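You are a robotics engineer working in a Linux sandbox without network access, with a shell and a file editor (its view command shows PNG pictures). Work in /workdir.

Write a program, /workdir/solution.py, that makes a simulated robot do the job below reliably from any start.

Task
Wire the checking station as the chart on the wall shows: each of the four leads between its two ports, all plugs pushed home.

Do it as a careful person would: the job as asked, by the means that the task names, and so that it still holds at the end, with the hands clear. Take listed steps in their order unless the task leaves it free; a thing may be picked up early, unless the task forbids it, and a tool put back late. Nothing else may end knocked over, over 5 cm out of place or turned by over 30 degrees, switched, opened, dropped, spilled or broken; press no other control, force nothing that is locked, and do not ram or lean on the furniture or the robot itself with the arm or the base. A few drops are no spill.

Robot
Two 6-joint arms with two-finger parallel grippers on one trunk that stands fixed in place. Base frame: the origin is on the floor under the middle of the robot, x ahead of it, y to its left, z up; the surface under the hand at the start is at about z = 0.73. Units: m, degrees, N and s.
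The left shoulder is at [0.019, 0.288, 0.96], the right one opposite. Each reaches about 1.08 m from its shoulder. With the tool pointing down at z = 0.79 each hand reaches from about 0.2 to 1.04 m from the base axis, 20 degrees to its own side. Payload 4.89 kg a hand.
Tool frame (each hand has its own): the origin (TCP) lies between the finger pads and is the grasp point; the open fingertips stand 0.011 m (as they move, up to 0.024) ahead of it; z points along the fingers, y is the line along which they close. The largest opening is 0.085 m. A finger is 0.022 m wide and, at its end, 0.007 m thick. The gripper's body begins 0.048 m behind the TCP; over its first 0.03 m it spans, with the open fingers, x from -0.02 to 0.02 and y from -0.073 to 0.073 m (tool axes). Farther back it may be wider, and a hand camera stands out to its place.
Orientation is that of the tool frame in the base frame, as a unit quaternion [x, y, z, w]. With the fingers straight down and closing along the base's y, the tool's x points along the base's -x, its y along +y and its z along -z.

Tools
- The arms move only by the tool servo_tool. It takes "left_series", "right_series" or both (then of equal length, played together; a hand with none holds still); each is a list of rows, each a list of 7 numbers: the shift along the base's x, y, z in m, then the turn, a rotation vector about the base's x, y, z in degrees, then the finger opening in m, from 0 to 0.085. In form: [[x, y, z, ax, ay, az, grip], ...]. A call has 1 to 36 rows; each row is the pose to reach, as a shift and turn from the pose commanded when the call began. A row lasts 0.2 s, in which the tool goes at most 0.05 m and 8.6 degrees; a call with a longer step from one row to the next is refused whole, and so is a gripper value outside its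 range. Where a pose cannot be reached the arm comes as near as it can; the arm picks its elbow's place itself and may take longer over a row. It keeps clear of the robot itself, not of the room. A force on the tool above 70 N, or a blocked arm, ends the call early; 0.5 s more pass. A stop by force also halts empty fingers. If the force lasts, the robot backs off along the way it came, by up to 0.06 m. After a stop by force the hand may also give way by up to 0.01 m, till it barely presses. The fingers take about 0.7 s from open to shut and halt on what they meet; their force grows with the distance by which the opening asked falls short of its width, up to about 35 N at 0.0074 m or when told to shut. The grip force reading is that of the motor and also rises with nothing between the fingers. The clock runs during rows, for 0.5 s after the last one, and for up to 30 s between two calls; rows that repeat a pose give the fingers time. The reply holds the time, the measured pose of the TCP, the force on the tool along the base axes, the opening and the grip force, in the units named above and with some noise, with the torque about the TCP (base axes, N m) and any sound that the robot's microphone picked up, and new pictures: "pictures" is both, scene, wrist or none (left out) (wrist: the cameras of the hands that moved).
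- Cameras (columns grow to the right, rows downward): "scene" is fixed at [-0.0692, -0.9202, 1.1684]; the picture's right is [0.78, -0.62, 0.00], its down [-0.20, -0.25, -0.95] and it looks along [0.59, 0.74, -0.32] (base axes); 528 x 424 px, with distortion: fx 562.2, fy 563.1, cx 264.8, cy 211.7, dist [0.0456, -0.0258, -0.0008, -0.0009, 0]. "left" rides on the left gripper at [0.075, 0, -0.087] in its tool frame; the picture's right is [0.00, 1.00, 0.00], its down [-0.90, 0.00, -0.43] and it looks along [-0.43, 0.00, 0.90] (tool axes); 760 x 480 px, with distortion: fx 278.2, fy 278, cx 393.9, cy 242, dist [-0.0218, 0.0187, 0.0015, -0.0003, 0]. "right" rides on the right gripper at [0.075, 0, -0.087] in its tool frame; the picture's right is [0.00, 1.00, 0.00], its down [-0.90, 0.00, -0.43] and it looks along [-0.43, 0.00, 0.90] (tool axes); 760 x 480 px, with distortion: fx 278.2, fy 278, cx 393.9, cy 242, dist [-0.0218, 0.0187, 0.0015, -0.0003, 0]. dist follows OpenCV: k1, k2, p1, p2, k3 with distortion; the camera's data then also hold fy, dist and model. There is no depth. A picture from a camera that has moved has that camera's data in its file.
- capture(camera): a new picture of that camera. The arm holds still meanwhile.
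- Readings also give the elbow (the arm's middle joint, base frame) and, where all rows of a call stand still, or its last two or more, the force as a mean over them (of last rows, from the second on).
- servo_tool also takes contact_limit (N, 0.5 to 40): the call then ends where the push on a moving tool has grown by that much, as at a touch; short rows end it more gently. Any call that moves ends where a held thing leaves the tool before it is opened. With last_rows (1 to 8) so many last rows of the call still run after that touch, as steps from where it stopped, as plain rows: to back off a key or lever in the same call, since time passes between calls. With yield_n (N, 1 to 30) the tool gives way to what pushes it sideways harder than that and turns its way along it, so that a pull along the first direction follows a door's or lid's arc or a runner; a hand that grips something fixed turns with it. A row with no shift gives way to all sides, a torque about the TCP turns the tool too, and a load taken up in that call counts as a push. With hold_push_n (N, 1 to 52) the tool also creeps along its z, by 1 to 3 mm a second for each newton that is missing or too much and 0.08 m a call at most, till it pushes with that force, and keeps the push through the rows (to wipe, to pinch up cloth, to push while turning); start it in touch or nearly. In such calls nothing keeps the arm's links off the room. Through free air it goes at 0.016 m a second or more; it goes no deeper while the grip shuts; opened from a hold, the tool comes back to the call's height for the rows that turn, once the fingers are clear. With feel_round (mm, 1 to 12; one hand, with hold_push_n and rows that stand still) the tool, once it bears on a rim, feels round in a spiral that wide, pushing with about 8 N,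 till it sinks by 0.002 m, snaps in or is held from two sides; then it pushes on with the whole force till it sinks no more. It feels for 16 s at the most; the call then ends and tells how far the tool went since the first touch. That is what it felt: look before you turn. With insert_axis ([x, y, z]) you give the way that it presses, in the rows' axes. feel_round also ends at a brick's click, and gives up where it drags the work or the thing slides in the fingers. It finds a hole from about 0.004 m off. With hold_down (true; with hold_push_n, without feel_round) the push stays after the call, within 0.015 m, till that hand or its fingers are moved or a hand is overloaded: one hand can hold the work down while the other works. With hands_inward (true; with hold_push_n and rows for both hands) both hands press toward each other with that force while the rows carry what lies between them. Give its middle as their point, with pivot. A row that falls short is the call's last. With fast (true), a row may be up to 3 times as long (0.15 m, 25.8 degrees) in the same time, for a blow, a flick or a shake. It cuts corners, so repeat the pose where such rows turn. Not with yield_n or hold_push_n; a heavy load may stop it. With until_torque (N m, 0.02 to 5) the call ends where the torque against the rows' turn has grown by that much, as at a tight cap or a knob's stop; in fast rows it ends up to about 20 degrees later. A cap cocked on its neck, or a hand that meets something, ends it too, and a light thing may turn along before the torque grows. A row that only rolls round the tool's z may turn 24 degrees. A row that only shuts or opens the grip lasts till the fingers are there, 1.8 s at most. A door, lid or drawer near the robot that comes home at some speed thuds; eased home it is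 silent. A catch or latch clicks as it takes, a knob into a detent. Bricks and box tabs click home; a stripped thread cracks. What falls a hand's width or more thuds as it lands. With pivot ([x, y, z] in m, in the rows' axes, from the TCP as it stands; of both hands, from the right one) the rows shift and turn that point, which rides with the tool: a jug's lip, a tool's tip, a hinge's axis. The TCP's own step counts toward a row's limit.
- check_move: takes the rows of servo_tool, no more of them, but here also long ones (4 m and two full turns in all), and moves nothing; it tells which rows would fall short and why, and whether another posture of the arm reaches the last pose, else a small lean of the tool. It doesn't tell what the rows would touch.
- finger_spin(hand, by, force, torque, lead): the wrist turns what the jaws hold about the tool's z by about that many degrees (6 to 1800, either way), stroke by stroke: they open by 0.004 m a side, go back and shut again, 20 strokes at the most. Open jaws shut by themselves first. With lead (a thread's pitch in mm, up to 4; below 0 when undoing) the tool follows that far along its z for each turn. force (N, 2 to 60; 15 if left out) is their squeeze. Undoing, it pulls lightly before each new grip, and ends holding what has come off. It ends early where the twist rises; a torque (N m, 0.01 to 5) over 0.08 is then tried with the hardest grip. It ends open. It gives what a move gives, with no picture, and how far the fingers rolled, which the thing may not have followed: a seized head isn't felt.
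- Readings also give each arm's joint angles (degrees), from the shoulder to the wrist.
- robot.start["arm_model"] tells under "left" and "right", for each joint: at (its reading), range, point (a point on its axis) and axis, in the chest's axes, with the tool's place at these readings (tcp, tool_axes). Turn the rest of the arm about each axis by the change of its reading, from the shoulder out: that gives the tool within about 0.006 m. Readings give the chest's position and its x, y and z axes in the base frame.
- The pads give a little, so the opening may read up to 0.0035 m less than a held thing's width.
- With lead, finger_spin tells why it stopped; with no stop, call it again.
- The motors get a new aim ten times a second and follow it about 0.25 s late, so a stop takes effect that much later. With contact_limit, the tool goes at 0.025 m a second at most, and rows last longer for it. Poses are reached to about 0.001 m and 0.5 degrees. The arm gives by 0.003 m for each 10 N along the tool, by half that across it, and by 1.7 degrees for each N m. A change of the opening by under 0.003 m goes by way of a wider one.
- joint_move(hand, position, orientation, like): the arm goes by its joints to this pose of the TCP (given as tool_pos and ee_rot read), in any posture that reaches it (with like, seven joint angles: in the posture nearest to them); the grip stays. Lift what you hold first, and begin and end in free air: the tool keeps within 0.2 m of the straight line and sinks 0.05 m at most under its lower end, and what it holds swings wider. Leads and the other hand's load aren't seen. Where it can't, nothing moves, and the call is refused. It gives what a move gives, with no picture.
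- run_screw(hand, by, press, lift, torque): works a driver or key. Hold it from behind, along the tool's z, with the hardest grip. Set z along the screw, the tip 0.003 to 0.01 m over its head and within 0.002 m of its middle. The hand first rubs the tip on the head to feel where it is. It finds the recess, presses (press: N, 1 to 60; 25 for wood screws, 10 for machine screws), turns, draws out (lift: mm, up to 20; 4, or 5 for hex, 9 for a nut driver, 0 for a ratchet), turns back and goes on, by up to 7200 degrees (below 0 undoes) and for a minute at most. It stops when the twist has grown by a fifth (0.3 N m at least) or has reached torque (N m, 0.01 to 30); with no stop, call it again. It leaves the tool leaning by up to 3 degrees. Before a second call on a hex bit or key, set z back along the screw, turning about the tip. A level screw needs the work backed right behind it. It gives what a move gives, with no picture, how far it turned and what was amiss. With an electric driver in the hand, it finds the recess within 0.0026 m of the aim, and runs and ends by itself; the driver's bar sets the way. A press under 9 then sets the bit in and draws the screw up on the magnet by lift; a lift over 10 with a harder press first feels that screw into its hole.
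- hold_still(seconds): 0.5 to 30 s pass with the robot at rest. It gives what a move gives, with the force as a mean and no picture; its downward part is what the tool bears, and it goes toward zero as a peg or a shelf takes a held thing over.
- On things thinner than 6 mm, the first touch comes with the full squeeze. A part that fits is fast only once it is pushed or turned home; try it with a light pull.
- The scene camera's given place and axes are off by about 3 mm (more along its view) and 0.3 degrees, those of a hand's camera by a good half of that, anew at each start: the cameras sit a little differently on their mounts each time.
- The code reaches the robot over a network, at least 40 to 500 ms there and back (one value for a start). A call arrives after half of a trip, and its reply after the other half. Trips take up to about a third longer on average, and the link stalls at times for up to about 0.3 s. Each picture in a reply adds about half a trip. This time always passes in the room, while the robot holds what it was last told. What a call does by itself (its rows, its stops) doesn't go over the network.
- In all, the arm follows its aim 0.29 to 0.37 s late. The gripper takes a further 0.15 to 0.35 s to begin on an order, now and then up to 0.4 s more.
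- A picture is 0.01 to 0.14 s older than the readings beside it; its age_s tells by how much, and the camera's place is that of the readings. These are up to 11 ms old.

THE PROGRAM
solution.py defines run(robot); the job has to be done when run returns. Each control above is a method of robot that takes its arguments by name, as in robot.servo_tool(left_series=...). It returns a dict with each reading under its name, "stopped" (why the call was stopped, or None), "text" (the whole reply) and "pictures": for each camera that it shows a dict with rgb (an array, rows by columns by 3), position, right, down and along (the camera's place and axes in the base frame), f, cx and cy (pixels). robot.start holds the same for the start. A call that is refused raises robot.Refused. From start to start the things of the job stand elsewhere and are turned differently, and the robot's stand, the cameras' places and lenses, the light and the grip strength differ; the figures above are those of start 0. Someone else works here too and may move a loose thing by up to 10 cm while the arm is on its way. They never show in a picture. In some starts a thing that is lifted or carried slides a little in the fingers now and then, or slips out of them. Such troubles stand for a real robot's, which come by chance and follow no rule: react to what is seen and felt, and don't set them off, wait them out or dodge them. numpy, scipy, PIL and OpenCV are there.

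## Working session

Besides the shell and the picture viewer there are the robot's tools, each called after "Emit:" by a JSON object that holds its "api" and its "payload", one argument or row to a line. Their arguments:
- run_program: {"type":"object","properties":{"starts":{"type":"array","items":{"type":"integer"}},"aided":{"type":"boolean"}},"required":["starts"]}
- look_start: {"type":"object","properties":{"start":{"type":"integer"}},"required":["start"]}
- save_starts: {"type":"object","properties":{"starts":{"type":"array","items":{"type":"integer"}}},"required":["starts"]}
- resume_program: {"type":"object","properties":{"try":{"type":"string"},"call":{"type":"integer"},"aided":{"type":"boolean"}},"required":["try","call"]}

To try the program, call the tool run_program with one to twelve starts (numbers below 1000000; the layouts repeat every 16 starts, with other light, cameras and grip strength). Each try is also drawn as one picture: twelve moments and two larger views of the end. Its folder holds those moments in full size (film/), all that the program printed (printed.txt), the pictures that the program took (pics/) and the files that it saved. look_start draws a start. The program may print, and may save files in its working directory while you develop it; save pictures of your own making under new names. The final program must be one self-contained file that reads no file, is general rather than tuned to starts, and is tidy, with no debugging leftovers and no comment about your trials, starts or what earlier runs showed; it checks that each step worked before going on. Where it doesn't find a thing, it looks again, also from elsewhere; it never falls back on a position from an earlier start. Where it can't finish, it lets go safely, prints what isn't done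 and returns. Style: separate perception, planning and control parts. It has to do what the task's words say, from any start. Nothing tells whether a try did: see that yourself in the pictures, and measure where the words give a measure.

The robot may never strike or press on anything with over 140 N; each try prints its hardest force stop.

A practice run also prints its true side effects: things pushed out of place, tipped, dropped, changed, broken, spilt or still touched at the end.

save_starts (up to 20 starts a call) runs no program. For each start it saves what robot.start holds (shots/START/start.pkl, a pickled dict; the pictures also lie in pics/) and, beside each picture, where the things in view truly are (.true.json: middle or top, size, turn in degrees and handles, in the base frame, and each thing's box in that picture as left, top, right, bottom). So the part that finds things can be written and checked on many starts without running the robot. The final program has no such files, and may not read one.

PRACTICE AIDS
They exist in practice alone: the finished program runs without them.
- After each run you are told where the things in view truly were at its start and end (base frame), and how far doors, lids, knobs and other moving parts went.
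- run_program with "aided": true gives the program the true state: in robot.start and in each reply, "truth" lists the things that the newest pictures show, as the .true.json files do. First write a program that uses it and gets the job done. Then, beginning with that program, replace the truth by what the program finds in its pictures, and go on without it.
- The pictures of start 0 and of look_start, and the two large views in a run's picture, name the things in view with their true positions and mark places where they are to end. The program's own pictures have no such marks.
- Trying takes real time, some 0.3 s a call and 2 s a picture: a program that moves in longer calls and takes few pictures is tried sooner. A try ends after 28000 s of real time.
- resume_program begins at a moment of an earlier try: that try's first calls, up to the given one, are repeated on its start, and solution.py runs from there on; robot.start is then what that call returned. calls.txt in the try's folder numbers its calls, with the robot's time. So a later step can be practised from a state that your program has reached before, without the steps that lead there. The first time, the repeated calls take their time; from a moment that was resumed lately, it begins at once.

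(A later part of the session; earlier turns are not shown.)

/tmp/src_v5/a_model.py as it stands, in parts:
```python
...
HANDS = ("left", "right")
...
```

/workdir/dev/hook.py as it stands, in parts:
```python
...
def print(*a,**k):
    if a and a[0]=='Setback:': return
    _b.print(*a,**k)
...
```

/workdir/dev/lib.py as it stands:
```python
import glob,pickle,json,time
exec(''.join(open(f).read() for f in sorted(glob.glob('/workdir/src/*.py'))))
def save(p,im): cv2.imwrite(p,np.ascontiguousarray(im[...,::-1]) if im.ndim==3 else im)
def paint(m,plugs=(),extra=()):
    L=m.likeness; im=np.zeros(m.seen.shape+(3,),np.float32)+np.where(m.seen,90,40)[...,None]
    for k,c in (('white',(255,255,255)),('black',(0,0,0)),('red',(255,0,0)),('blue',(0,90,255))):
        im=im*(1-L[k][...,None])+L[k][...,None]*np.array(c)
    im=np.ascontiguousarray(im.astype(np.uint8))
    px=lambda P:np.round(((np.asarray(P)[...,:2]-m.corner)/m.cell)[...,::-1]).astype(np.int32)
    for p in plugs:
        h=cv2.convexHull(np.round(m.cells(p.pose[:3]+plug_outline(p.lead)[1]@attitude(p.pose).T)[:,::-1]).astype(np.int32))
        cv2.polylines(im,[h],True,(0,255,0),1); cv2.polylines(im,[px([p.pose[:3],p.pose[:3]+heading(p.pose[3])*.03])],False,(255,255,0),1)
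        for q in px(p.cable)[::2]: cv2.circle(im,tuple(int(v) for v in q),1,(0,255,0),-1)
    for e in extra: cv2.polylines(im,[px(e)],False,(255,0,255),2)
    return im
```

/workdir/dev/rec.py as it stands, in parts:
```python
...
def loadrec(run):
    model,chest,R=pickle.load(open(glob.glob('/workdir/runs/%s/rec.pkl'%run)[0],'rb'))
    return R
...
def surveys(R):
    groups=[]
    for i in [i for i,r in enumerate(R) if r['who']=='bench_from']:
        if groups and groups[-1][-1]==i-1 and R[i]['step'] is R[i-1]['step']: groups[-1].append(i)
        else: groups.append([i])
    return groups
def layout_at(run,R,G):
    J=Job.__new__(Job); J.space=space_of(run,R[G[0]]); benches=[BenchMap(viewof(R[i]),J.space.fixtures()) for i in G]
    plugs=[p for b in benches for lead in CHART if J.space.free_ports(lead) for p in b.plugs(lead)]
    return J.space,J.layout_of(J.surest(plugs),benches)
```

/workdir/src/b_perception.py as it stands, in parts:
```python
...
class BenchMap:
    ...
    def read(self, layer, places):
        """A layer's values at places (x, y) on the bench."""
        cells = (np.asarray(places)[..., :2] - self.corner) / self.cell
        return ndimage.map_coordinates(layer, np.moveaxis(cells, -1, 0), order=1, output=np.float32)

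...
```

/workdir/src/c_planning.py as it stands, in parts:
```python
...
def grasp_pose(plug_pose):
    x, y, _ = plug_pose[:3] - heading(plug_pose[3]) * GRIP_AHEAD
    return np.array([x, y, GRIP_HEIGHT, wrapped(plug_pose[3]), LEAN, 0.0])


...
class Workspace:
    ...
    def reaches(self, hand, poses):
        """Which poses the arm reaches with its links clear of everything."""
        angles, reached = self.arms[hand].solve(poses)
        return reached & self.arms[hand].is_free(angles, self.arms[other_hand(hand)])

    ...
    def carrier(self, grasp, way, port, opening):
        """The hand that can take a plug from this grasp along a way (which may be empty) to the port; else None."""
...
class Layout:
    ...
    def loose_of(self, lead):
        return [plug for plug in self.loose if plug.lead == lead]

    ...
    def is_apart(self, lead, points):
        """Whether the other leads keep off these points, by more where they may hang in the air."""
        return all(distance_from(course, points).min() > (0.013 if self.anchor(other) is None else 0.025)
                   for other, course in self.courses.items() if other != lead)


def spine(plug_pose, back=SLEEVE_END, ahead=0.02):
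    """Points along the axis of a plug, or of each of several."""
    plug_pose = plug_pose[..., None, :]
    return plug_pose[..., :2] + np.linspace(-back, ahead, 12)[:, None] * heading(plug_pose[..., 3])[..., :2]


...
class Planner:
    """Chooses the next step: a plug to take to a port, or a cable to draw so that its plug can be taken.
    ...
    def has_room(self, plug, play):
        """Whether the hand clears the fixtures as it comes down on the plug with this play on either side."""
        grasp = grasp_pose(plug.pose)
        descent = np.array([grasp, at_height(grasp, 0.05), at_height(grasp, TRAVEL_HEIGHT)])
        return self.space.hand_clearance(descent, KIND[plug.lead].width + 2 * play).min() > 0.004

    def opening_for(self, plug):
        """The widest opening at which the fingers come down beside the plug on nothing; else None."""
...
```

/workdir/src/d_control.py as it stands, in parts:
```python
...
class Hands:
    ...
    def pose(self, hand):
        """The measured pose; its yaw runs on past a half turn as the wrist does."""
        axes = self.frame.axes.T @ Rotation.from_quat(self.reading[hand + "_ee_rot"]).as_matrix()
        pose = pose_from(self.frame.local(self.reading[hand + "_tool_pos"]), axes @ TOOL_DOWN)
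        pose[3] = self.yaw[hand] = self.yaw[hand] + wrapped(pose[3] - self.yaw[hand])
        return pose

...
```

View /tmp/a.png

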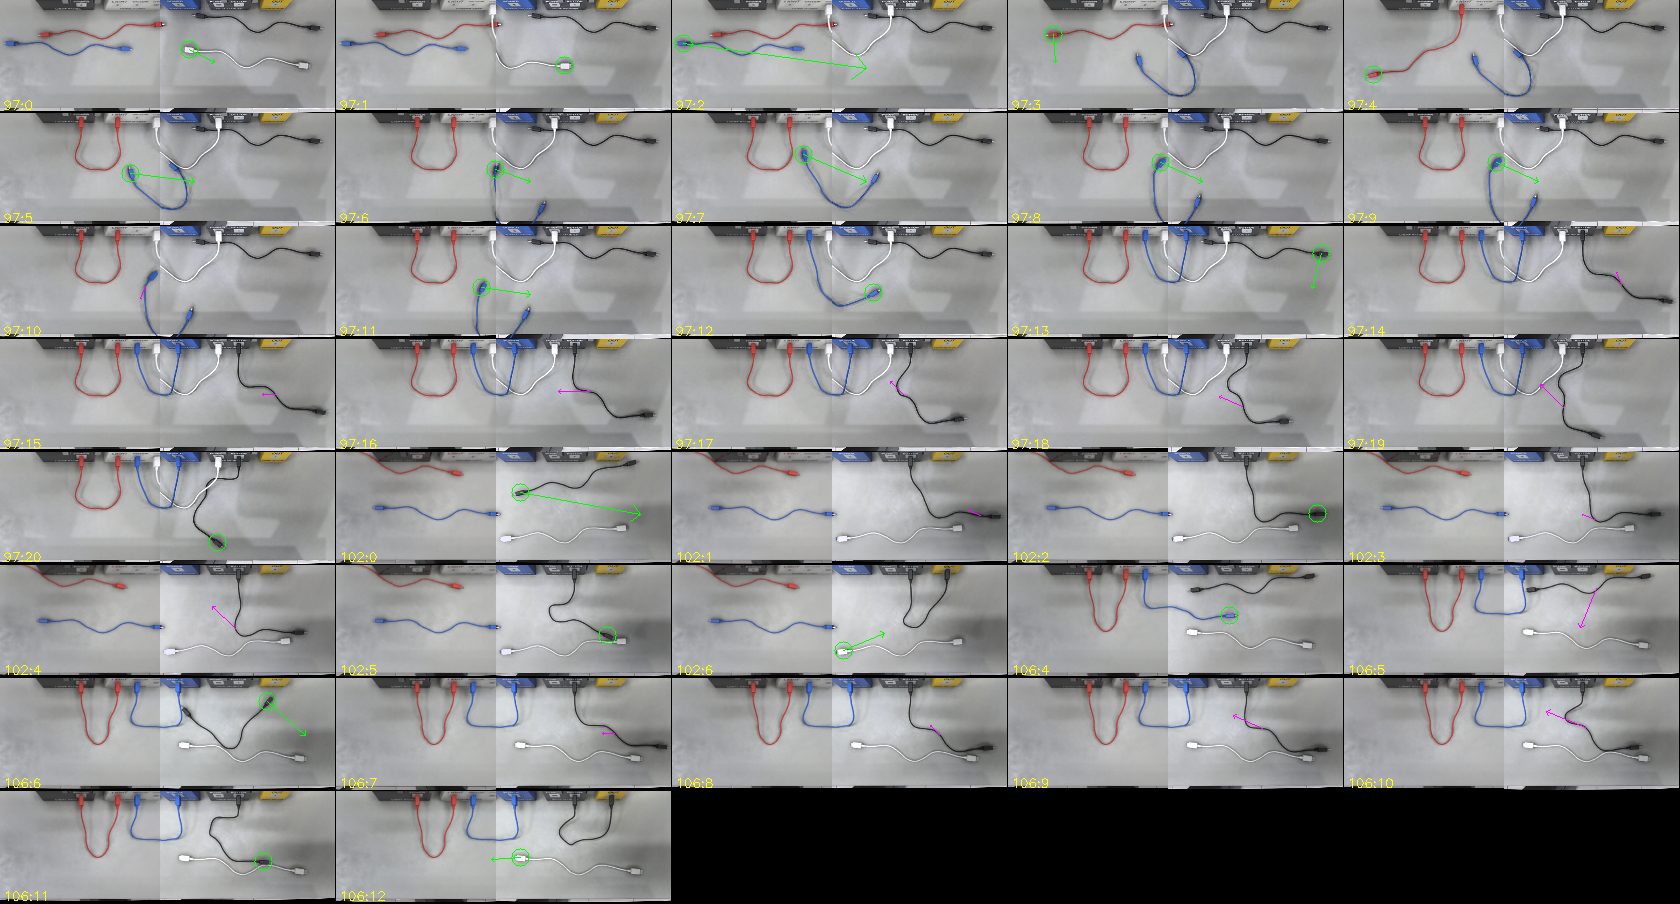

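```bash
cd /workdir; grep -B6 -m2 'fell short' runs/018_start97/log.txt | cut -c1-420; cat > /tmp/r.py <<'E'
exec(open('/workdir/dev/rec.py').read())
for a in ('018_start106:7','018_start106:8','018_start97:14','018_start102:1','018_start102:3','017_start90:5'):
    run,g=a.split(':'); R=loadrec(run); G=surveys(R)[int(g)]; S,L=layout_at(run,R,G); P=Planner(S); P.layout=L
    p=L.loose_of('black')[0]; g=grasp_pose(p.pose); print(a,p.pose.round(3),round(p.quality,2),'open',P.opening_for(p),'apart',L.is_apart('black',spine(p.pose,.014,.004)),'room',P.has_room(p,.006),[S.reaches(h,g[None])[0] for h in HANDS],S.carrier(g,[],'count button OUT',.025))
E
python3 /tmp/r.py; grep -B3 -m1 SETB runs/018_start102/log.txt | cut -c1-200
```

```text
   #95 t258 l [-0.1043, 0.794, 0.0874] [87.9, 25.1, 0.1] F[0.3, 0.1, 0.1] w0.0132 {'contact_limit': 6.0}  
take (0.1s) 0.0275
   #96 t274 l [-0.1179, 0.5663, 0.3939] [87.4, 25.2, 0.0] F[0.2, -0.4, 0.2] w0.0129 {'contact_limit': 6.0}  
   #97 t291 l [-0.1808, 0.237, 0.4221] [70.0, 24.9, -0.2] F[-1.0, 0.8, -1.1] w0.0129 {'contact_limit': 6.0}  
   #98 t292 l [-0.1812, 0.2375, 0.418] [70.1, 24.9, -0.3] F[0.5, -0.4, -0.6] w0.0129 {'contact_limit': 6.0}  ['left hand out of reach, approached as far as the arm can: row 1 (row 1: the arm would meet the other arm; short by 0.017 m and 0.0 degrees)']
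   #99 t295 l [-0.1436, 0.4188, 0.4407] [80.3, 24.9, 0.5] F[-0.7, -0.4, 0.4] w0.0129   
SETBACK in insert the arm fell short
--
   #158 t478 l [-0.1656, 0.4333, 0.0287] [16.4, 24.9, -0.1] F[-0.0, -0.1, 0.4] w0.0131   
   #159 t482 l [-0.1668, 0.4329, 0.087] [16.4, 24.9, -0.1] F[0.3, 0.5, 0.7] w0.0131 {'contact_limit': 6.0}  
take (0.1s) 0.0287
   #160 t498 l [-0.1542, 0.3195, 0.4395] [23.3, 25.1, 0.3] F[-0.6, -0.0, -0.5] w0.0129 {'contact_limit': 6.0}  
   #161 t503 l [-0.1829, 0.2377, 0.4198] [70.3, 24.9, -0.1] F[0.2, -0.3, -0.9] w0.0129 {'contact_limit': 6.0}  ['left hand out of reach, approached as far as the arm can: row 9 (row 9: the arm would meet the other arm; short by 0.016 m and 0.0 degrees)']
   #162 t507 l [-0.1539, 0.342, 0.4022] [16.6, 25.0, 0.2] F[0.4, 0.0, -0.4] w0.0133   
SETBACK in insert the arm fell short
018_start106:7 [-1.81e-01 -1.65e-01  6.00e-03  2.63e+02  0.00e+00  0.00e+00] 0.79 open 0.025 apart True room True [np.False_, np.False_] None
018_start106:8 [-1.85e-01 -1.34e-01  6.00e-03  2.73e+02  0.00e+00  0.00e+00] 0.82 open 0.025 apart True room True [np.False_, np.False_] None
018_start97:14 [-2.00e-01 -1.58e-01  6.00e-03  2.59e+02  0.00e+00  0.00e+00] 0.87 open 0.025 apart True room True [np.False_, np.False_] None
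018_start102:1 [-1.69e-01 -1.57e-01  6.00e-03  2.66e+02  0.00e+00  0.00e+00] 0.66 open 0.025 apart True room True [np.False_, np.False_] None
018_start102:3 [-1.61e-01 -1.21e-01  6.00e-03  2.69e+02  0.00e+00  0.00e+00] 0.77 open 0.025 apart True room True [np.False_, np.False_] None
017_start90:5 [-1.45e-01 -1.57e-01  6.00e-03  2.73e+02  0.00e+00  0.00e+00] 0.76 open 0.025 apart True room True [np.False_, np.True_] right
   #66 t180 r [-0.1611, -0.1082, 0.0279] [-89.7, 25.2, -0.4] F[0.2, 0.0, 0.0] w0.0132   
   #67 t180 r [-0.1611, -0.1083, 0.0313] [-89.7, 25.2, -0.4] F[-0.4, -0.8, 0.0] w0.0126 {'contact_limit': 6.0}  ["right hand out of reach, approached as far as the arm can: row 1 (row 1: the arm would
   #68 t181 r [-0.1606, -0.1076, 0.0285] [-89.7, 25.2, -0.4] F[0.9, -0.3, 0.7] w0.0126   
SETBACK in take the arm fell short
```

```bash
cd /workdir && wc -l src/*.py && cat src/a_model.py
```

```text
  129 src/a_model.py
  383 src/b_perception.py
  562 src/c_planning.py
  440 src/d_control.py
 1514 total
"""Wire the checking station: plug each of the four leads into the two ports that the chart names.

Lengths are in metres and angles in degrees. Unless said otherwise, places are given in the station's
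frame: its origin lies on the bench under the count button's port, x points into the devices' fronts,
y along the row to the left and z up. A pose is an array (x, y, z, yaw, lean, roll).
"""
from collections import namedtuple
from functools import lru_cache, reduce
from itertools import permutations

import cv2
import numpy as np
from scipy import ndimage
from scipy.optimize import least_squares
from scipy.spatial import cKDTree
from scipy.spatial.transform import Rotation

# ======================================================================================================
# The equipment
# ======================================================================================================

HANDS = ("left", "right")

# The chart on the wall: each lead with its two ports, the left one first.
CHART = {
    "red": ("light panel POWER", "power unit LIGHT"),
    "blue": ("power unit VACUUM", "thread vacuum POWER"),
    "white": ("power unit COUNTER", "piece counter POWER"),
    "black": ("piece counter BUTTON", "count button OUT"),
}
LEAD_OF = {port: lead for lead, ports in CHART.items() for port in ports}

# Where along the row each port is looked for; its place is then measured.
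PORT_ALONG = {
    "count button OUT": 0.0, "piece counter BUTTON": 0.102, "piece counter POWER": 0.158,
    "thread vacuum POWER": 0.270, "power unit COUNTER": 0.381, "power unit VACUUM": 0.435,
    "power unit LIGHT": 0.489, "light panel POWER": 0.590,
}
PORT_HEIGHT = 0.042
BUTTON_CAP = np.array([0.036, 0.0, 0.085])

# Boxes (x0, x1, y0, y1, z0, z1) round the devices.
DEVICES = np.array([
    [0.0, 0.072, -0.037, 0.037, 0.0, 0.071],    # count button
    [0.016, 0.056, -0.02, 0.02, 0.0, 0.094],    # its cap
    [0.0, 0.082, 0.071, 0.188, 0.0, 0.121],     # piece counter
    [0.0, 0.102, 0.219, 0.317, 0.0, 0.071],     # thread vacuum
    [0.007, 0.095, 0.224, 0.312, 0.0, 0.175],   # its drum
    [0.008, 0.066, 0.254, 0.282, 0.0, 0.218],   # its nozzle
    [0.0, 0.092, 0.349, 0.517, 0.0, 0.072],     # power unit
    [0.0, 0.122, 0.549, 0.707, 0.0, 0.073],     # light panel
])
WALL = np.array([0.228, 1.0, -2.0, 2.0, -1.0, 2.0])
BENCH = (-0.297, 0.17, -0.28, 0.94)             # x0, x1, y0, y1

# A plug: its body's width and height, its pin's length, and half the width and height of its hole.
PlugKind = namedtuple("PlugKind", "width height pin hole")
KIND = {
    "red": PlugKind(0.013, 0.013, 0.0095, (0.0033, 0.0033)),
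    "blue": PlugKind(0.013, 0.013, 0.0095, (0.0033, 0.0033)),
    "white": PlugKind(0.017, 0.011, 0.009, (0.0067, 0.003)),
    "black": PlugKind(0.013, 0.013, 0.014, (0.0023, 0.0023)),
}
HALF_BODY = 0.013      # from the middle of a plug's body to either end of it
SLEEVE_END = 0.025     # from that middle back to where the cable leaves the sleeve
BODY_END = 0.027       # from the plate to the outer end of a body that is home
CABLE_LENGTH = 0.335

# The hand's camera in the tool frame, and the angle between its view and the fingers.
CAMERA_PLACE = np.array([0.075, 0.0, -0.087])
CAMERA_PITCH = 25.5
TOOL_DOWN = np.diag([-1.0, 1.0, -1.0])

# In the robot's base frame: where an idle hand waits, and a box round the trunk.
PARKED = {"left": np.array([0.38, 0.66, 1.08]), "right": np.array([0.38, -0.66, 1.08])}
TRUNK = np.array([[-1.0, 0.09, -0.3, 0.3, 0.0, 1.0]])


def other_hand(hand):
    return HANDS[1 - HANDS.index(hand)]


def heading(yaw):
    """The level unit vector at this yaw."""
    angle = np.radians(yaw)
    return np.stack([np.cos(angle), np.sin(angle), np.zeros_like(angle)], axis=-1)


def yaw_of(vector):
    return np.degrees(np.arctan2(vector[..., 1], vector[..., 0]))


def wrapped(angle):
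    return (angle + 180.0) % 360.0 - 180.0


def attitude(pose):
    """Axes of a thing that is yawed, rolled about its heading and leant so that its nose rises."""
    pose = np.asarray(pose, float)
    angles = np.stack([pose[..., 3], pose[..., 5], -pose[..., 4]], axis=-1)
    return Rotation.from_euler("ZXY", angles, degrees=True).as_matrix()


def pose_from(position, axes):
    yaw, roll, dip = Rotation.from_matrix(axes).as_euler("ZXY", degrees=True)
    return np.array([*position, yaw, -dip, roll])


def tool_axes(pose):
    """With all angles zero the fingers point down and the camera is on the robot's side of them."""
    return attitude(pose) @ TOOL_DOWN


def shifted(pose, by):
    return np.concatenate([pose[:3] + by, pose[3:]])


class Frame:
    """An upright frame within the robot's base frame."""

    def __init__(self, origin=(0.0, 0.0, 0.0), yaw=0.0):
        self.origin = np.array(origin, float)
        self.axes = Rotation.from_euler("z", yaw, degrees=True).as_matrix()

    def local(self, points):
        return (np.asarray(points, float) - self.origin) @ self.axes

    def base(self, points):
        return np.asarray(points, float) @ self.axes.T + self.origin
```

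```bash
cd /workdir && cat src/c_planning.py
```

```text
# ======================================================================================================
# Planning
# ======================================================================================================

LEAN = 25.0            # a hand that holds a plug leans back by this much, to clear the tall devices
FINGER_REACH = 0.024   # how far the nearly shut fingers reach past the TCP
FINGER_HALF = 0.011    # half a finger's width
GRIP_AHEAD = 0.0115    # how far ahead of the TCP the middle of a gripped plug's body lies
TRAVEL_HEIGHT = 0.088  # a TCP this high carries fingers and plug over the seated plugs and their cables
HIGH = 0.295           # a TCP this high is over everything on the bench
CARRYING_HEIGHTS = (0.0, 0.13)                      # the heights that a hand may rise to on its way, with a plug
TRAVEL_HEIGHTS = (*CARRYING_HEIGHTS, 0.2, HIGH)     # and without one
NARROW = 0.02          # the fingers' opening on the way and round a cable
TOW_LIFT = np.array([0.0, 0.0, 0.015])
NOWHERE = np.zeros((0, 2))

# A lead that hangs from the hand is laid out along this arc: the TCP's distance from the free plug, and its height.
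LAYING_ARC = ((0.063, 0.44), (0.07, 0.365), (0.16, 0.32), (0.24, 0.245))

# Ways to pinch a cable, the surest first: the fingers' yaw against the cable, their lean and their opening.
PINCH_STYLES = ((0, 0, NARROW), (0, 12, NARROW), (35, 0, 0.032), (-35, 0, 0.032), (35, 12, 0.032), (-35, 12, 0.032))


def tip_depth(lean):
    """How far the lowest corner of the leaning fingers is below the TCP."""
    return FINGER_REACH * np.cos(np.radians(lean)) + FINGER_HALF * np.sin(np.radians(lean))


GRIP_HEIGHT = tip_depth(LEAN) + 0.0015


def at_height(pose, height):
    return np.array([pose[0], pose[1], height, *pose[3:]])


def turned_near(pose, other):
    """The pose with whole turns added to its yaw so that it is nearest to the other's."""
    return np.array([*pose[:3], other[3] + wrapped(pose[3] - other[3]), *pose[4:]])


def grasp_pose(plug_pose):
    x, y, _ = plug_pose[:3] - heading(plug_pose[3]) * GRIP_AHEAD
    return np.array([x, y, GRIP_HEIGHT, wrapped(plug_pose[3]), LEAN, 0.0])


def home_pose(port):
    """The pose of a plug that is home in the port at this place."""
    return np.array([port[0] - HALF_BODY, port[1], port[2], 0.0, 0.0, 0.0])


def plugging_pose(port, lead, gap, grip_height=GRIP_HEIGHT):
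    """The hand's pose that puts this far before the port the body of a plug that it gripped at this height."""
    return np.array([*(port + [-HALF_BODY - gap - GRIP_AHEAD, 0.0, grip_height - KIND[lead].height / 2]), 0, LEAN, 0])


def viewing_pose(target, distance, bearing, elevation, roll=0.0):
    """The hand's pose that points its camera at the target."""
    sight = attitude([0, 0, 0, bearing, -elevation, 0])
    axes = sight @ attitude([0, 0, 0, 0, 0, roll]) @ attitude([0, 0, 0, 0, 90 - CAMERA_PITCH, 0])
    return pose_from(target - sight[:, 0] * distance - axes @ TOOL_DOWN @ CAMERA_PLACE, axes)


def lookout_pose(along, out=-0.085):
    """A pose from which the camera sees the bench from its edge to the devices."""
    return np.array([out, along, HIGH, 0.0, -7.0, 0.0])


def checking_pose(along):
    """A pose from which the camera looks straight down on the seated plugs, the fingers away from the devices."""
    pose = np.array([-BODY_END, along, 0.225, 140.0, -15.0, 0.0])
    return shifted(pose, -tool_axes(pose) @ CAMERA_PLACE)


def between(waypoints, shift=0.02, turn=7.0):
    """Poses along straight legs through the waypoints, the first one left out."""
    poses = []
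    for start, end in zip(waypoints, waypoints[1:]):
        leg = end - start
        count = int(np.ceil(max(np.linalg.norm(leg[:3]) / shift, np.abs(leg[3:]).sum() / turn, 1)))
        poses += [start + leg * k / count for k in range(1, count + 1)]
    return np.array(poses)


@lru_cache
def hand_shape(opening):
    """Points on the outside of the hand and its camera in the tool frame."""
    half = opening / 2
    z, half_x, half_y = np.array([
        (-0.09, 0.02, 0.064), (-0.065, 0.02, 0.066), (-0.048, 0.02, half + 0.045), (-0.024, 0.018, half + 0.033),
        (-0.01, 0.012, half + 0.016), (0.01, FINGER_HALF, half + 0.014), (FINGER_REACH, FINGER_HALF, half + 0.007),
    ]).T
    rim = [(x, y) for x in (-1, 1) for y in np.linspace(-1, 1, 9)] + [(0, -1), (0, 1)]
    points = [(x * np.interp(level, z, half_x), y * np.interp(level, z, half_y), level)
              for level in np.linspace(z[0], z[-1], 16) for x, y in rim]
    points += [(0.04 * np.cos(angle), 0.04 * np.sin(angle), level)
               for level in np.linspace(-0.2, -0.088, 7) for angle in np.linspace(0, 2 * np.pi, 16, endpoint=False)]
    for x0, x1 in ((-0.06, -0.04), (0.062, 0.096)):     # the block on one side, the camera on the other
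        points += [(x, y, level) for x in (x0, x1) for y in (-0.018, 0, 0.018) for level in (-0.115, -0.097, -0.079)]
    return np.array(points)


def distance_to(boxes, points):
    nearest = np.inf
    for box in boxes:
        outside = points - np.clip(points, box[0::2], box[1::2])
        nearest = np.minimum(nearest, np.einsum("...i,...i", outside, outside))
    return np.sqrt(nearest)


def distance_to_rod(start, end, points):
    rod = end - start
    part = np.clip(((points - start) * rod).sum(axis=-1) / (rod * rod).sum(axis=-1), 0.0, 1.0)
    return np.linalg.norm(points - start - part[..., None] * rod, axis=-1)


class Arm:
    """One arm's kinematics in a frame, from the robot's own model of it."""

    def __init__(self, hand, reading, frame):
        model, self.frame = reading["arm_model"][hand], frame
        chest = np.array(reading["chest axes"], float) @ frame.axes
        origin = frame.local(reading["chest position"])
        joints = [k for k, axis in enumerate(model["axis"]) if any(axis)]
        self.axes = np.array(model["axis"], float)[joints] @ chest
        self.axes /= np.linalg.norm(self.axes, axis=1, keepdims=True)
        self.points = np.array(model["point"], float)[joints] @ chest + origin
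        self.rest = np.radians(np.array(model["at"], float)[joints])
        self.limits = np.radians(np.array(model["range"], float)[joints])
        self.tcp = np.array(model["tcp"], float) @ chest + origin
        self.tool = (np.array(model["tool_axes"], float) @ chest).T
        self.parked = np.array([*frame.local(PARKED[hand]), 0.0, 0.0, 0.0])
        self.parked_joints = self.chain(self.solve(self.parked[None])[0])[2][0]

    def chain(self, angles):
        """For rows of joint angles: the TCP, the tool's axes, and each joint's point and axis."""
        turn, shift = np.tile(np.eye(3), (len(angles), 1, 1)), np.zeros((len(angles), 3))
        points, axes = [], []
        for k in range(len(self.axes)):
            axes.append(turn @ self.axes[k])
            points.append(turn @ self.points[k] + shift)
            joint = Rotation.from_rotvec(axes[-1] * (angles[:, k:k + 1] - self.rest[k])).as_matrix()
            turn = joint @ turn
            shift = np.einsum("nij,nj->ni", joint, shift - points[-1]) + points[-1]
        return turn @ self.tcp + shift, turn @ self.tool, np.stack(points, axis=1), np.stack(axes, axis=1)

    def solve(self, poses):
        """Joint angles for the poses in the arm's present kind of posture, and which poses they reach."""
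        goal = tool_axes(poses)
        angles = np.tile(self.rest, (len(poses), 1))
        angles[:, -1] += np.radians(poses[:, 3]) * np.sign(self.axes[-1, 2])
        for _ in range(25):
            tcp, tool, points, axes = self.chain(angles)
            error = np.hstack([poses[:, :3] - tcp,
                               0.3 * Rotation.from_matrix(goal @ tool.transpose(0, 2, 1)).as_rotvec()])
            miss = np.linalg.norm(error, axis=1)
            if miss.max() < 3e-4:
                break
            jacobian = np.concatenate([np.cross(axes, tcp[:, None] - points), 0.3 * axes], axis=2)
            normal = jacobian @ jacobian.transpose(0, 2, 1) + 2e-4 * np.eye(6)
            step = np.linalg.solve(normal, jacobian @ error[..., None])[..., 0]
            angles += step / np.maximum(np.abs(step).max(axis=1, keepdims=True) / 0.35, 1.0)
        spare = np.radians([3, 3, 2, 3, 3, 4])
        within = (angles > self.limits[:, 0] + spare) & (angles < self.limits[:, 1] - spare)
        bent = (angles[:, 2] > np.radians(18)) & (np.abs(np.sin(angles[:, 4])) > 0.25)
        return angles, (miss < 1e-3) & within.all(axis=1) & bent

    def is_free(self, angles, other):
        """Whether the links keep off the bench, the devices, the wall, the robot itself and its parked other arm."""
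        tcp, tool, joints, _ = self.chain(angles)
        shoulder, elbow, first, second = (joints[:, k, None] for k in (1, 2, 3, 4))
        hand = tcp[:, None] + np.array([[0, 0, -0.03], [0, 0, -0.09], CAMERA_PLACE]) @ tool.transpose(0, 2, 1)
        third = tcp[:, None] - 0.242 * tool[:, None, :, 2]
        forearm = first + (elbow - first) * np.array([0.15, 0.3, 0.5, 0.75, 1.0])[:, None]
        balls = np.hstack([hand, first, second, third, (first + second) / 2, (second + third) / 2, forearm])
        radii = np.array([0.04, 0.05, 0.025, 0.062, 0.062, 0.062, 0.045, 0.045, 0.05, 0.05, 0.05, 0.05, 0.06])
        room = np.minimum(distance_to(np.vstack([DEVICES, WALL]), balls), balls[..., 2] - 0.05) - radii
        column = self.points[0], self.points[0] - [0.0, 0.0, 0.3]
        own = np.minimum(distance_to_rod(shoulder, elbow, balls), distance_to_rod(*column, balls)) - radii
        trunk = distance_to(TRUNK, self.frame.base(balls)) - radii
        idle = np.min([distance_to_rod(*other.parked_joints[k:k + 2], balls) for k in range(5)], axis=0) - radii
        return ((room[:, 3:].min(axis=1) > 0.006) & (own[:, :8].min(axis=1) > 0.083)
                & (trunk[:, :8].min(axis=1) > 0.0) & (idle.min(axis=1) > 0.09))


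class Workspace:
    """What stands on the bench, and the ways by which the hands get round it."""

    def __init__(self, arms, ports):
        self.arms, self.ports = arms, ports
        self.seated = set()     # ports that hold their plugs

    def free_ports(self, lead):
        return [port for port in CHART[lead] if port not in self.seated]

    def fixtures(self):
        """Boxes round the devices and the seated plugs."""
        plugs = []
        for port in self.seated:
            y, z = self.ports[port][1:]
            half = KIND[LEAD_OF[port]].width / 2
            plugs.append([-HALF_BODY - SLEEVE_END, 0.0, y - half, y + half, z - 0.0065, z + 0.0065])
        return np.vstack([DEVICES, *plugs])

    def hand_clearance(self, poses, opening):
        """For each pose, the hand's distance from the fixtures and the wall (0 where it is in the bench)."""
        points = poses[:, None, :3] + hand_shape(round(opening, 3)) @ tool_axes(poses).transpose(0, 2, 1)
        clearance = distance_to(np.vstack([self.fixtures(), WALL]), points).min(axis=1)
        return np.where(points[..., 2].min(axis=1) < -0.002, 0.0, clearance)

    def reaches(self, hand, poses):
        """Which poses the arm reaches with its links clear of everything."""
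        angles, reached = self.arms[hand].solve(poses)
        return reached & self.arms[hand].is_free(angles, self.arms[other_hand(hand)])

    def passable(self, hand, waypoints, opening, margin=0.004):
        poses = between(waypoints)
        return self.hand_clearance(poses, opening).min() >= margin and self.reaches(hand, poses).all()

    def route(self, hand, start, goal, opening, heights=TRAVEL_HEIGHTS):
        """Waypoints from the start to the goal that touch nothing, the lowest and most direct; else None."""
        if not self.reaches(hand, goal[None])[0]:
            return None
        margin = np.clip(0.9 * self.hand_clearance(np.array([start, goal]), opening).min(), 0.001, 0.012)
        for height in heights:
            up, over = at_height(start, max(start[2], height)), at_height(goal, max(goal[2], height))
            middle = (up + over) / 2
            for vias in ([], *([np.array([x, *middle[1:]])] for x in (-0.11, -0.06, -0.16)),
                         *([np.array([x, *up[1:]]), np.array([x, *over[1:]])] for x in (-0.11, -0.16)),
                         [np.array([*middle[:4], 0.0, 0.0])]):
                waypoints = [start, up, *vias, over, goal]
                waypoints = [b for a, b in zip(waypoints, waypoints[1:]) if np.abs(b - a).max() > 1e-9] or [goal]
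                if self.passable(hand, [start, *waypoints], opening, margin):
                    return waypoints
        return None

    def hands_for(self, along):
        """Both hands, first the one on whose side this place along the row lies."""
        return sorted(HANDS, key=lambda hand: abs(self.arms[hand].points[0, 1] - along))

    def carrier(self, grasp, way, port, opening):
        """The hand that can take a plug from this grasp along a way (which may be empty) to the port; else None."""
        lead, place = LEAD_OF[port], self.ports[port]
        front, home = plugging_pose(place, lead, KIND[lead].pin + 0.012), plugging_pose(place, lead, 0.0)
        there = np.array([grasp, at_height(grasp, TRAVEL_HEIGHT), *way])
        for hand in self.hands_for((grasp[1] + place[1]) / 2):
            if (self.reaches(hand, np.vstack([there, front, home])).all() and self.passable(hand, there, opening)
                    and self.route(hand, there[-1], at_height(front, TRAVEL_HEIGHT), opening, CARRYING_HEIGHTS)):
                return hand
        return None


class Layout:
    """The leads as a survey found them."""

    def __init__(self, loose, seated):
        self.loose, self.seated = loose, seated
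        self.courses = {lead: NOWHERE for lead in CHART}    # points along each lead, its plugs included
        for plug in loose + seated:
            self.courses[plug.lead] = np.vstack([self.courses[plug.lead], spine(plug.pose), plug.cable])
        self.crossings = {(plug.lead, other) for plug in loose for other in plug.map.leads_over(plug)
                          if distance_from(self.courses[other], plug.cable).min() < 0.02}

    def loose_of(self, lead):
        return [plug for plug in self.loose if plug.lead == lead]

    def partner(self, plug):
        """The loose plug at the other end of this plug's cable, or None."""
        return next((other for other in self.loose_of(plug.lead) if other is not plug), None)

    def anchor(self, lead):
        """Where the lead's cable leaves a plug that is in its port, or None."""
        return next((plug.pose[:2] - [SLEEVE_END, 0.0] for plug in self.seated if plug.lead == lead), None)

    def over(self, lead):
        """The leads that pass over this one."""
        return [upper for lower, upper in self.crossings if lower == lead]

    def besides(self, lead):
        """Points along all the other leads."""
        return np.vstack([course for other, course in self.courses.items() if other != lead])

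    def is_apart(self, lead, points):
< truncated lines 285-329 >
...0]) - heading(yaw) * 0.275
    way = [np.array([*(spot + heading(yaw) * far)[:2], height, yaw, LEAN, 0.0]) for far, height in LAYING_ARC]
    way.append(np.array([-0.08, port[1], 0.12, yaw / 2, LEAN, 0.0]))
    return np.array([*spot, wrapped(yaw + 180.0), 0.0, 0.0]), way


Landing = namedtuple("Landing", "port pose way awkwardness")
Pick = namedtuple("Pick", "hand plug grasp way port opening")
Pinch = namedtuple("Pinch", "length toward_plug poses opening doubt")
TowOption = namedtuple("TowOption", "pinch goal turn effort pose course")
Tow = namedtuple("Tow", "hand lead pinch goal opening")


class Planner:
    """Chooses the next step: a plug to take to a port, or a cable to draw so that its plug can be taken.

    A lead that is dragged or pushed about catches on the others and curls. So it is lifted clear by its first
    plug and laid out afresh toward the port, with its second plug on a free spot from which that is taken next.
    """

    def __init__(self, space):
        self.space = space
        self.layout = None
        self.landings = {lead: self.landings_for(lead) for lead in CHART}
        self.missed = []        # poses of plugs at which a grip failed
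        self.towed = []         # the tows that were tried
        self.fussy = True       # whether the fingers must have bare bench to come down on

    # ---- taking a plug to a port ---------------------------------------------------------------------

    def awkwardness(self, poses):
        """For each pose of a plug, how much the devices and the bench's edge hinder taking it (0 is best)."""
        grasps = np.array([grasp_pose(pose) for pose in poses])
        reached = np.any([self.space.reaches(hand, grasps) for hand in HANDS], axis=0)
        tips = poses[:, :3] + heading(poses[:, 3]) * 0.03
        return (1.0 - ramp(self.space.hand_clearance(grasps, 0.025), 0.002, 0.02)
                + 0.5 - 0.5 * ramp(distance_to(DEVICES, tips), 0.0, 0.04)
                + 2.0 * ramp(BENCH[0] - poses[:, 0], -0.085, -0.01) + 1.0 * ~reached)

    def landings_for(self, lead):
        """The ways to lay a lead out toward either port, with its free plug on the side of the other port."""
        ways = [(port, *laying(self.space.ports[port], side * yaw))
                for port, side in zip(CHART[lead], (1, -1)) for yaw in np.arange(55.0, 101.0, 5.0)]
        costs = self.awkwardness(np.array([pose for _, pose, _ in ways]))
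        return [Landing(*way, cost + 0.002 * abs(abs(way[1][3]) - 105.0)) for way, cost in zip(ways, costs)]

    def landing_costs(self, lead, obstacle):
        poses = np.array([landing.pose for landing in self.landings[lead]])
        return (nearness(obstacle, spine(poses), 0.015, 0.06) + 0.15 * nearness(obstacle, spine(poses, 0.25), 0.0, 0.03)
                + [landing.awkwardness for landing in self.landings[lead]])

    def is_bare(self, bench, layer, place, yaw, along, across):
        """Whether a layer of the map shows nothing in two strips on both sides of a place on the bench."""
        a, b = np.meshgrid(np.arange(along[0], along[1], 0.0015), np.arange(across[0], across[1], 0.0015))
        worst = 0.0
        for side in (-1, 1):
            spots = place[:2] + a[..., None] * heading(yaw)[:2] + side * b[..., None] * heading(yaw + 90)[:2]
            worst = max(worst, np.sort(bench.read(layer, spots).ravel())[-12:].mean())
        return worst < 0.58 or not self.fussy

    def has_room(self, plug, play):
        """Whether the hand clears the fixtures as it comes down on the plug with this play on either side."""
        grasp = grasp_pose(plug.pose)
        descent = np.array([grasp, at_height(grasp, 0.05), at_height(grasp, TRAVEL_HEIGHT)])
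        return self.space.hand_clearance(descent, KIND[plug.lead].width + 2 * play).min() > 0.004

    def opening_for(self, plug):
        """The widest opening at which the fingers come down beside the plug on nothing; else None."""
        if self.fussy and not self.layout.is_apart(plug.lead, spine(plug.pose, 0.014, 0.004)):
            return None
        outline = np.zeros(plug.map.seen.shape, np.uint8)
        for points in plug_outline(plug.lead)[1:]:
            plug.map.fill(outline, plug.pose[:3] + points @ attitude(plug.pose).T)
        own = ndimage.distance_transform_edt(outline == 0) * plug.map.cell < 0.0045
        layer = np.where(own, plug.map.others(plug.lead) * (outline > 0), plug.map.occupied)
        for play in (0.006, 0.004):
            half = KIND[plug.lead].width / 2 + play
            if self.has_room(plug, play) and self.is_bare(plug.map, layer, plug.pose, plug.pose[3], (-0.018, 0.01),
                                                          (0.0, half + 0.009)):
                return 2 * half
        return None

    def misses(self, plug):
        return sum(np.linalg.norm(old[:2] - plug.pose[:2]) < 0.012 for old in self.missed)

    def is_promising(self, plug):
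        """Whether a plug was really seen, lies on the bench and has not been missed time and again."""
        return plug.quality > 0 and plug.pose[0] > BENCH[0] and self.misses(plug) < (2 if self.fussy else 4)

    def first_ways(self, plug, grasp):
        """The best ways to lift a lead clear and lay it out toward a port, as (cost, way, port).

        A lead that lies on top is peeled off the bench. Any other is drawn out from under, and a loose lead
        that comes along with it may drop near where it is lifted.
        """
        lead, partner, covers = plug.lead, self.layout.partner(plug), self.layout.over(plug.lead)
        top, landings = at_height(grasp, LAYING_ARC[0][1]), self.landings[lead]
        if partner:
            top[:2] += (partner.pose - plug.pose)[:2] * (-0.3 if covers else 0.75)
        top[:2] = np.clip(top[:2], [-0.2, BENCH[2] + 0.1], [-0.12, BENCH[3] - 0.1])
        costs = self.landing_costs(lead, self.layout.besides(lead)) + 0.001 * abs(grasp[3])
        if any(map(self.layout.loose_of, covers)):
            costs += [0.8 * ramp(-abs(landing.pose[1] - top[1]), -0.3, -0.15) for landing in landings]
        return [(costs[k], [top, *landings[k].way], landings[k].port) for k in np.argsort(costs)[:6]]

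    def second_ways(self, plug, grasp):
        """The way to the lead's last port. A plug that is turned toward it the wrong way round curls the cable."""
        port = self.space.free_ports(plug.lead)[0]
        return [(0.01 * abs(grasp[3] - (90.0 if port == CHART[plug.lead][0] else -90.0)), [], port)]

    def pick(self, lead):
        """The best way to take one of the lead's plugs to a port; else None."""
        ways = self.first_ways if len(self.space.free_ports(lead)) == 2 else self.second_ways
        options = []
        for plug in self.layout.loose_of(lead):
            opening = self.is_promising(plug) and self.opening_for(plug)
            if opening:
                doubt = self.misses(plug) + 0.3 * (self.awkwardness(plug.pose[None])[0]
                                                   + nearness(self.layout.besides(lead), spine(plug.pose), 0.01, 0.05))
                grasps = grasp_pose(plug.pose) + np.outer([-1, 0, 1], [0, 0, 0, 360, 0, 0])
                options += [(doubt + cost, Pick(None, plug, grasp, way, port, opening))
                            for grasp in grasps[np.abs(grasps[:, 3]) < 270] for cost, way, port in ways(plug, grasp)]
        for _, pick in sorted(options, key=lambda option: option[0]):
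            hand = self.space.carrier(pick.grasp, pick.way, pick.port, pick.opening)
            if hand:
                return pick._replace(hand=hand)
        return None

    # ---- drawing a cable along the bench -------------------------------------------------------------

    def pinches(self, plug, longest):
        """Up to ten places on a plug's cable, no farther from it than this, where the fingers can pinch it."""
        cable, bench, others = plug.cable, plug.map, plug.map.others(plug.lead)
        found = []
        for k in range(4, min(len(cable) - 4, int(longest / TRACE_STEP)), 2):
            yaw = yaw_of(cable[k - 3] - cable[k + 3])
            bend = wrapped(yaw_of(cable[k + 3] - cable[k]) - yaw_of(cable[k] - cable[k - 3]))
            if (abs(bend) > 35 or (self.fussy and not self.layout.is_apart(plug.lead, cable[k - 1:k + 2]))
                    or not self.is_bare(bench, bench.occupied, cable[k], yaw, (-0.014, 0.014), (0.008, 0.02))
                    or not self.is_bare(bench, others, cable[k], yaw, (-0.014, 0.014), (0.0, 0.008))):
                continue
            for rank, (askew, lean, opening) in enumerate(PINCH_STYLES):
                poses = np.array([[*cable[k], tip_depth(lean) + 0.0008, hand_yaw, lean, 0.0] for hand_yaw in
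                                  sorted(wrapped(yaw + askew + np.array([0.0, 180.0])), key=abs)])
                poses = poses[self.space.hand_clearance(poses, opening) > 0.0045]
                if len(poses):
                    found.append(Pinch(k * TRACE_STEP, yaw, poses, opening, 0.06 * rank))
                    break
        return [found[k] for k in np.unique(np.linspace(0, len(found) - 1, min(len(found), 10)).astype(int))]

    def tow_options(self, plug):
        """The tows that move a plug, keep a free lead off the bench's edge and do not draw a plugged one taut."""
        anchor, partner = self.layout.anchor(plug.lead), self.layout.partner(plug)
        ways = heading(np.arange(0.0, 360.0, 22.5))[:, :2]
        shifts = np.vstack([ways * distance for distance in (0.04, 0.06, 0.08, 0.1, 0.13, 0.16, 0.2)])
        corner = [BENCH[0] + (0.08 if anchor is None else 0.02), BENCH[2] + 0.08]
        options = []
        for pinch in self.pinches(plug, CABLE_LENGTH - (0.0 if anchor is None else 0.14)):
            goals, rest = pinch.poses[0, :2] + shifts, CABLE_LENGTH - pinch.length
            poses, drawn = trailed(plug.pose, pinch.length, goals)
            turns = wrapped(yaw_of(poses[:, :2] - goals) - pinch.toward_plug) * (1 - ramp(pinch.length, 0.05, 0.11))
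            efforts = pinch.doubt + 1.5 * pinch.length + 2.2 * np.linalg.norm(shifts, axis=1) + 0.003 * np.abs(turns)
            for end in filter(None, (plug, partner)):      # an end that the cable is pushed at goes astray
                nearer = np.linalg.norm(pinch.poses[0, :2] - end.pose[:2]) - np.linalg.norm(goals - end.pose[:2], axis=1)
                efforts += 6.0 * np.maximum(nearer - 0.01, 0.0)
            allowed = (drawn > 0.025) & ((goals > corner) & (goals < [-0.06, BENCH[3] - 0.08])).all(axis=1)
            if anchor is not None:      # a cable that is left too slack springs back
                slack = rest - np.linalg.norm(goals - anchor, axis=1)
                efforts += 4.0 * np.maximum(slack - 0.065, 0.0)
                allowed &= slack > 0.04
            for old in self.towed:
                efforts += 0.5 * (np.linalg.norm(goals - old.goal[:2], axis=1) < 0.03)
            for k in np.flatnonzero(allowed):
                course = np.linspace(goals[k], poses[k, :2], 24)
                options.append(TowOption(pinch, goals[k], turns[k], efforts[k], poses[k], course))
        return options

    def tow(self, lead):
        """How to draw one of the lead's plugs by its cable till it lies handy; else None."""
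        options = [option for plug in self.layout.loose_of(lead) for option in self.tow_options(plug)]
        if not options:
            return None
        others, poses = self.layout.besides(lead), np.array([option.pose for option in options])
        costs = (self.awkwardness(poses) + nearness(others, spine(poses), 0.012, 0.04)
                 + 0.3 * nearness(others, np.array([option.course for option in options]), 0.0, 0.025)
                 + [option.effort for option in options])
        return next(filter(None, (self.feasible_tow(lead, options[k]) for k in np.argsort(costs)[:60])), None)

    def feasible_tow(self, lead, option):
        """The hand and the poses that carry out an option; else None."""
        for hand in self.space.hands_for(option.goal[1]):
            for start in option.pinch.poses:
                end = np.array([*option.goal, start[2], start[3] + option.turn, *start[4:]])
                waypoints = [at_height(start, TRAVEL_HEIGHT), start, shifted(start, TOW_LIFT), shifted(end, TOW_LIFT),
                             end, at_height(end, TRAVEL_HEIGHT)]
                if self.space.passable(hand, waypoints, option.pinch.opening):
                    return Tow(hand, lead, start, end, option.pinch.opening)
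        return None

    # ---- the order of the work -----------------------------------------------------------------------

    def trouble(self, lead, cornered, later):
        """How hard a lead would be to wire while the later ones still lie about and all the rest are wired."""
        layout, course = self.layout, self.layout.courses[lead][:, None]
        lying = np.vstack([NOWHERE, *(layout.courses[other] for other in later)])
        loops = np.vstack([NOWHERE, *(loop_between(*(self.space.ports[port][1] for port in CHART[other]))
                                      for other in CHART if other != lead and other not in later)])
        bodies = spine(np.array([plug.pose for plug in layout.loose_of(lead)]), 0.014, 0.004)
        blocked = min(1.0, (cornered + nearness(lying, bodies, 0.014, 0.022) + nearness(loops, bodies, 0.02, 0.04)).min())
        covered, crowded = nearness(loops, course, 0.0, 0.03).mean(), nearness(lying, course, 0.01, 0.05).mean()
        return (blocked * (1.0 + 2.0 * covered + crowded) + 0.3 * covered + 0.6 * len(set(layout.over(lead)) & set(later))
                + self.landing_costs(lead, np.vstack([lying, loops])).min())

    def order(self):
        """The leads that are begun, then the others in the order that promises the least trouble."""
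        leads = [lead for lead in CHART if self.layout.loose_of(lead)]
        begun = [lead for lead in leads if self.layout.anchor(lead) is not None]
        cornered = {lead: np.array([not (self.is_promising(plug) and self.has_room(plug, 0.004))
                                    for plug in self.layout.loose_of(lead)]) for lead in leads}
        trouble = lru_cache(lambda lead, later: self.trouble(lead, cornered[lead], later))
        return begun + list(min(permutations(lead for lead in leads if lead not in begun), key=lambda order: sum(
            trouble(lead, frozenset(order[k + 1:])) for k, lead in enumerate(order))))

    def next_step(self, layout):
        """A Pick or a Tow, or None. Only if nothing else helps, the fingers may come down close to other things."""
        self.layout, self.fussy = layout, True
        leads = self.order()
        for last_resort in (False, True):
            for lead in leads:
                self.fussy = not last_resort and sum(old.lead == lead for old in self.towed) < 3
                step = self.pick(lead) or self.tow(lead)
                if step:
                    return step
        return None
```

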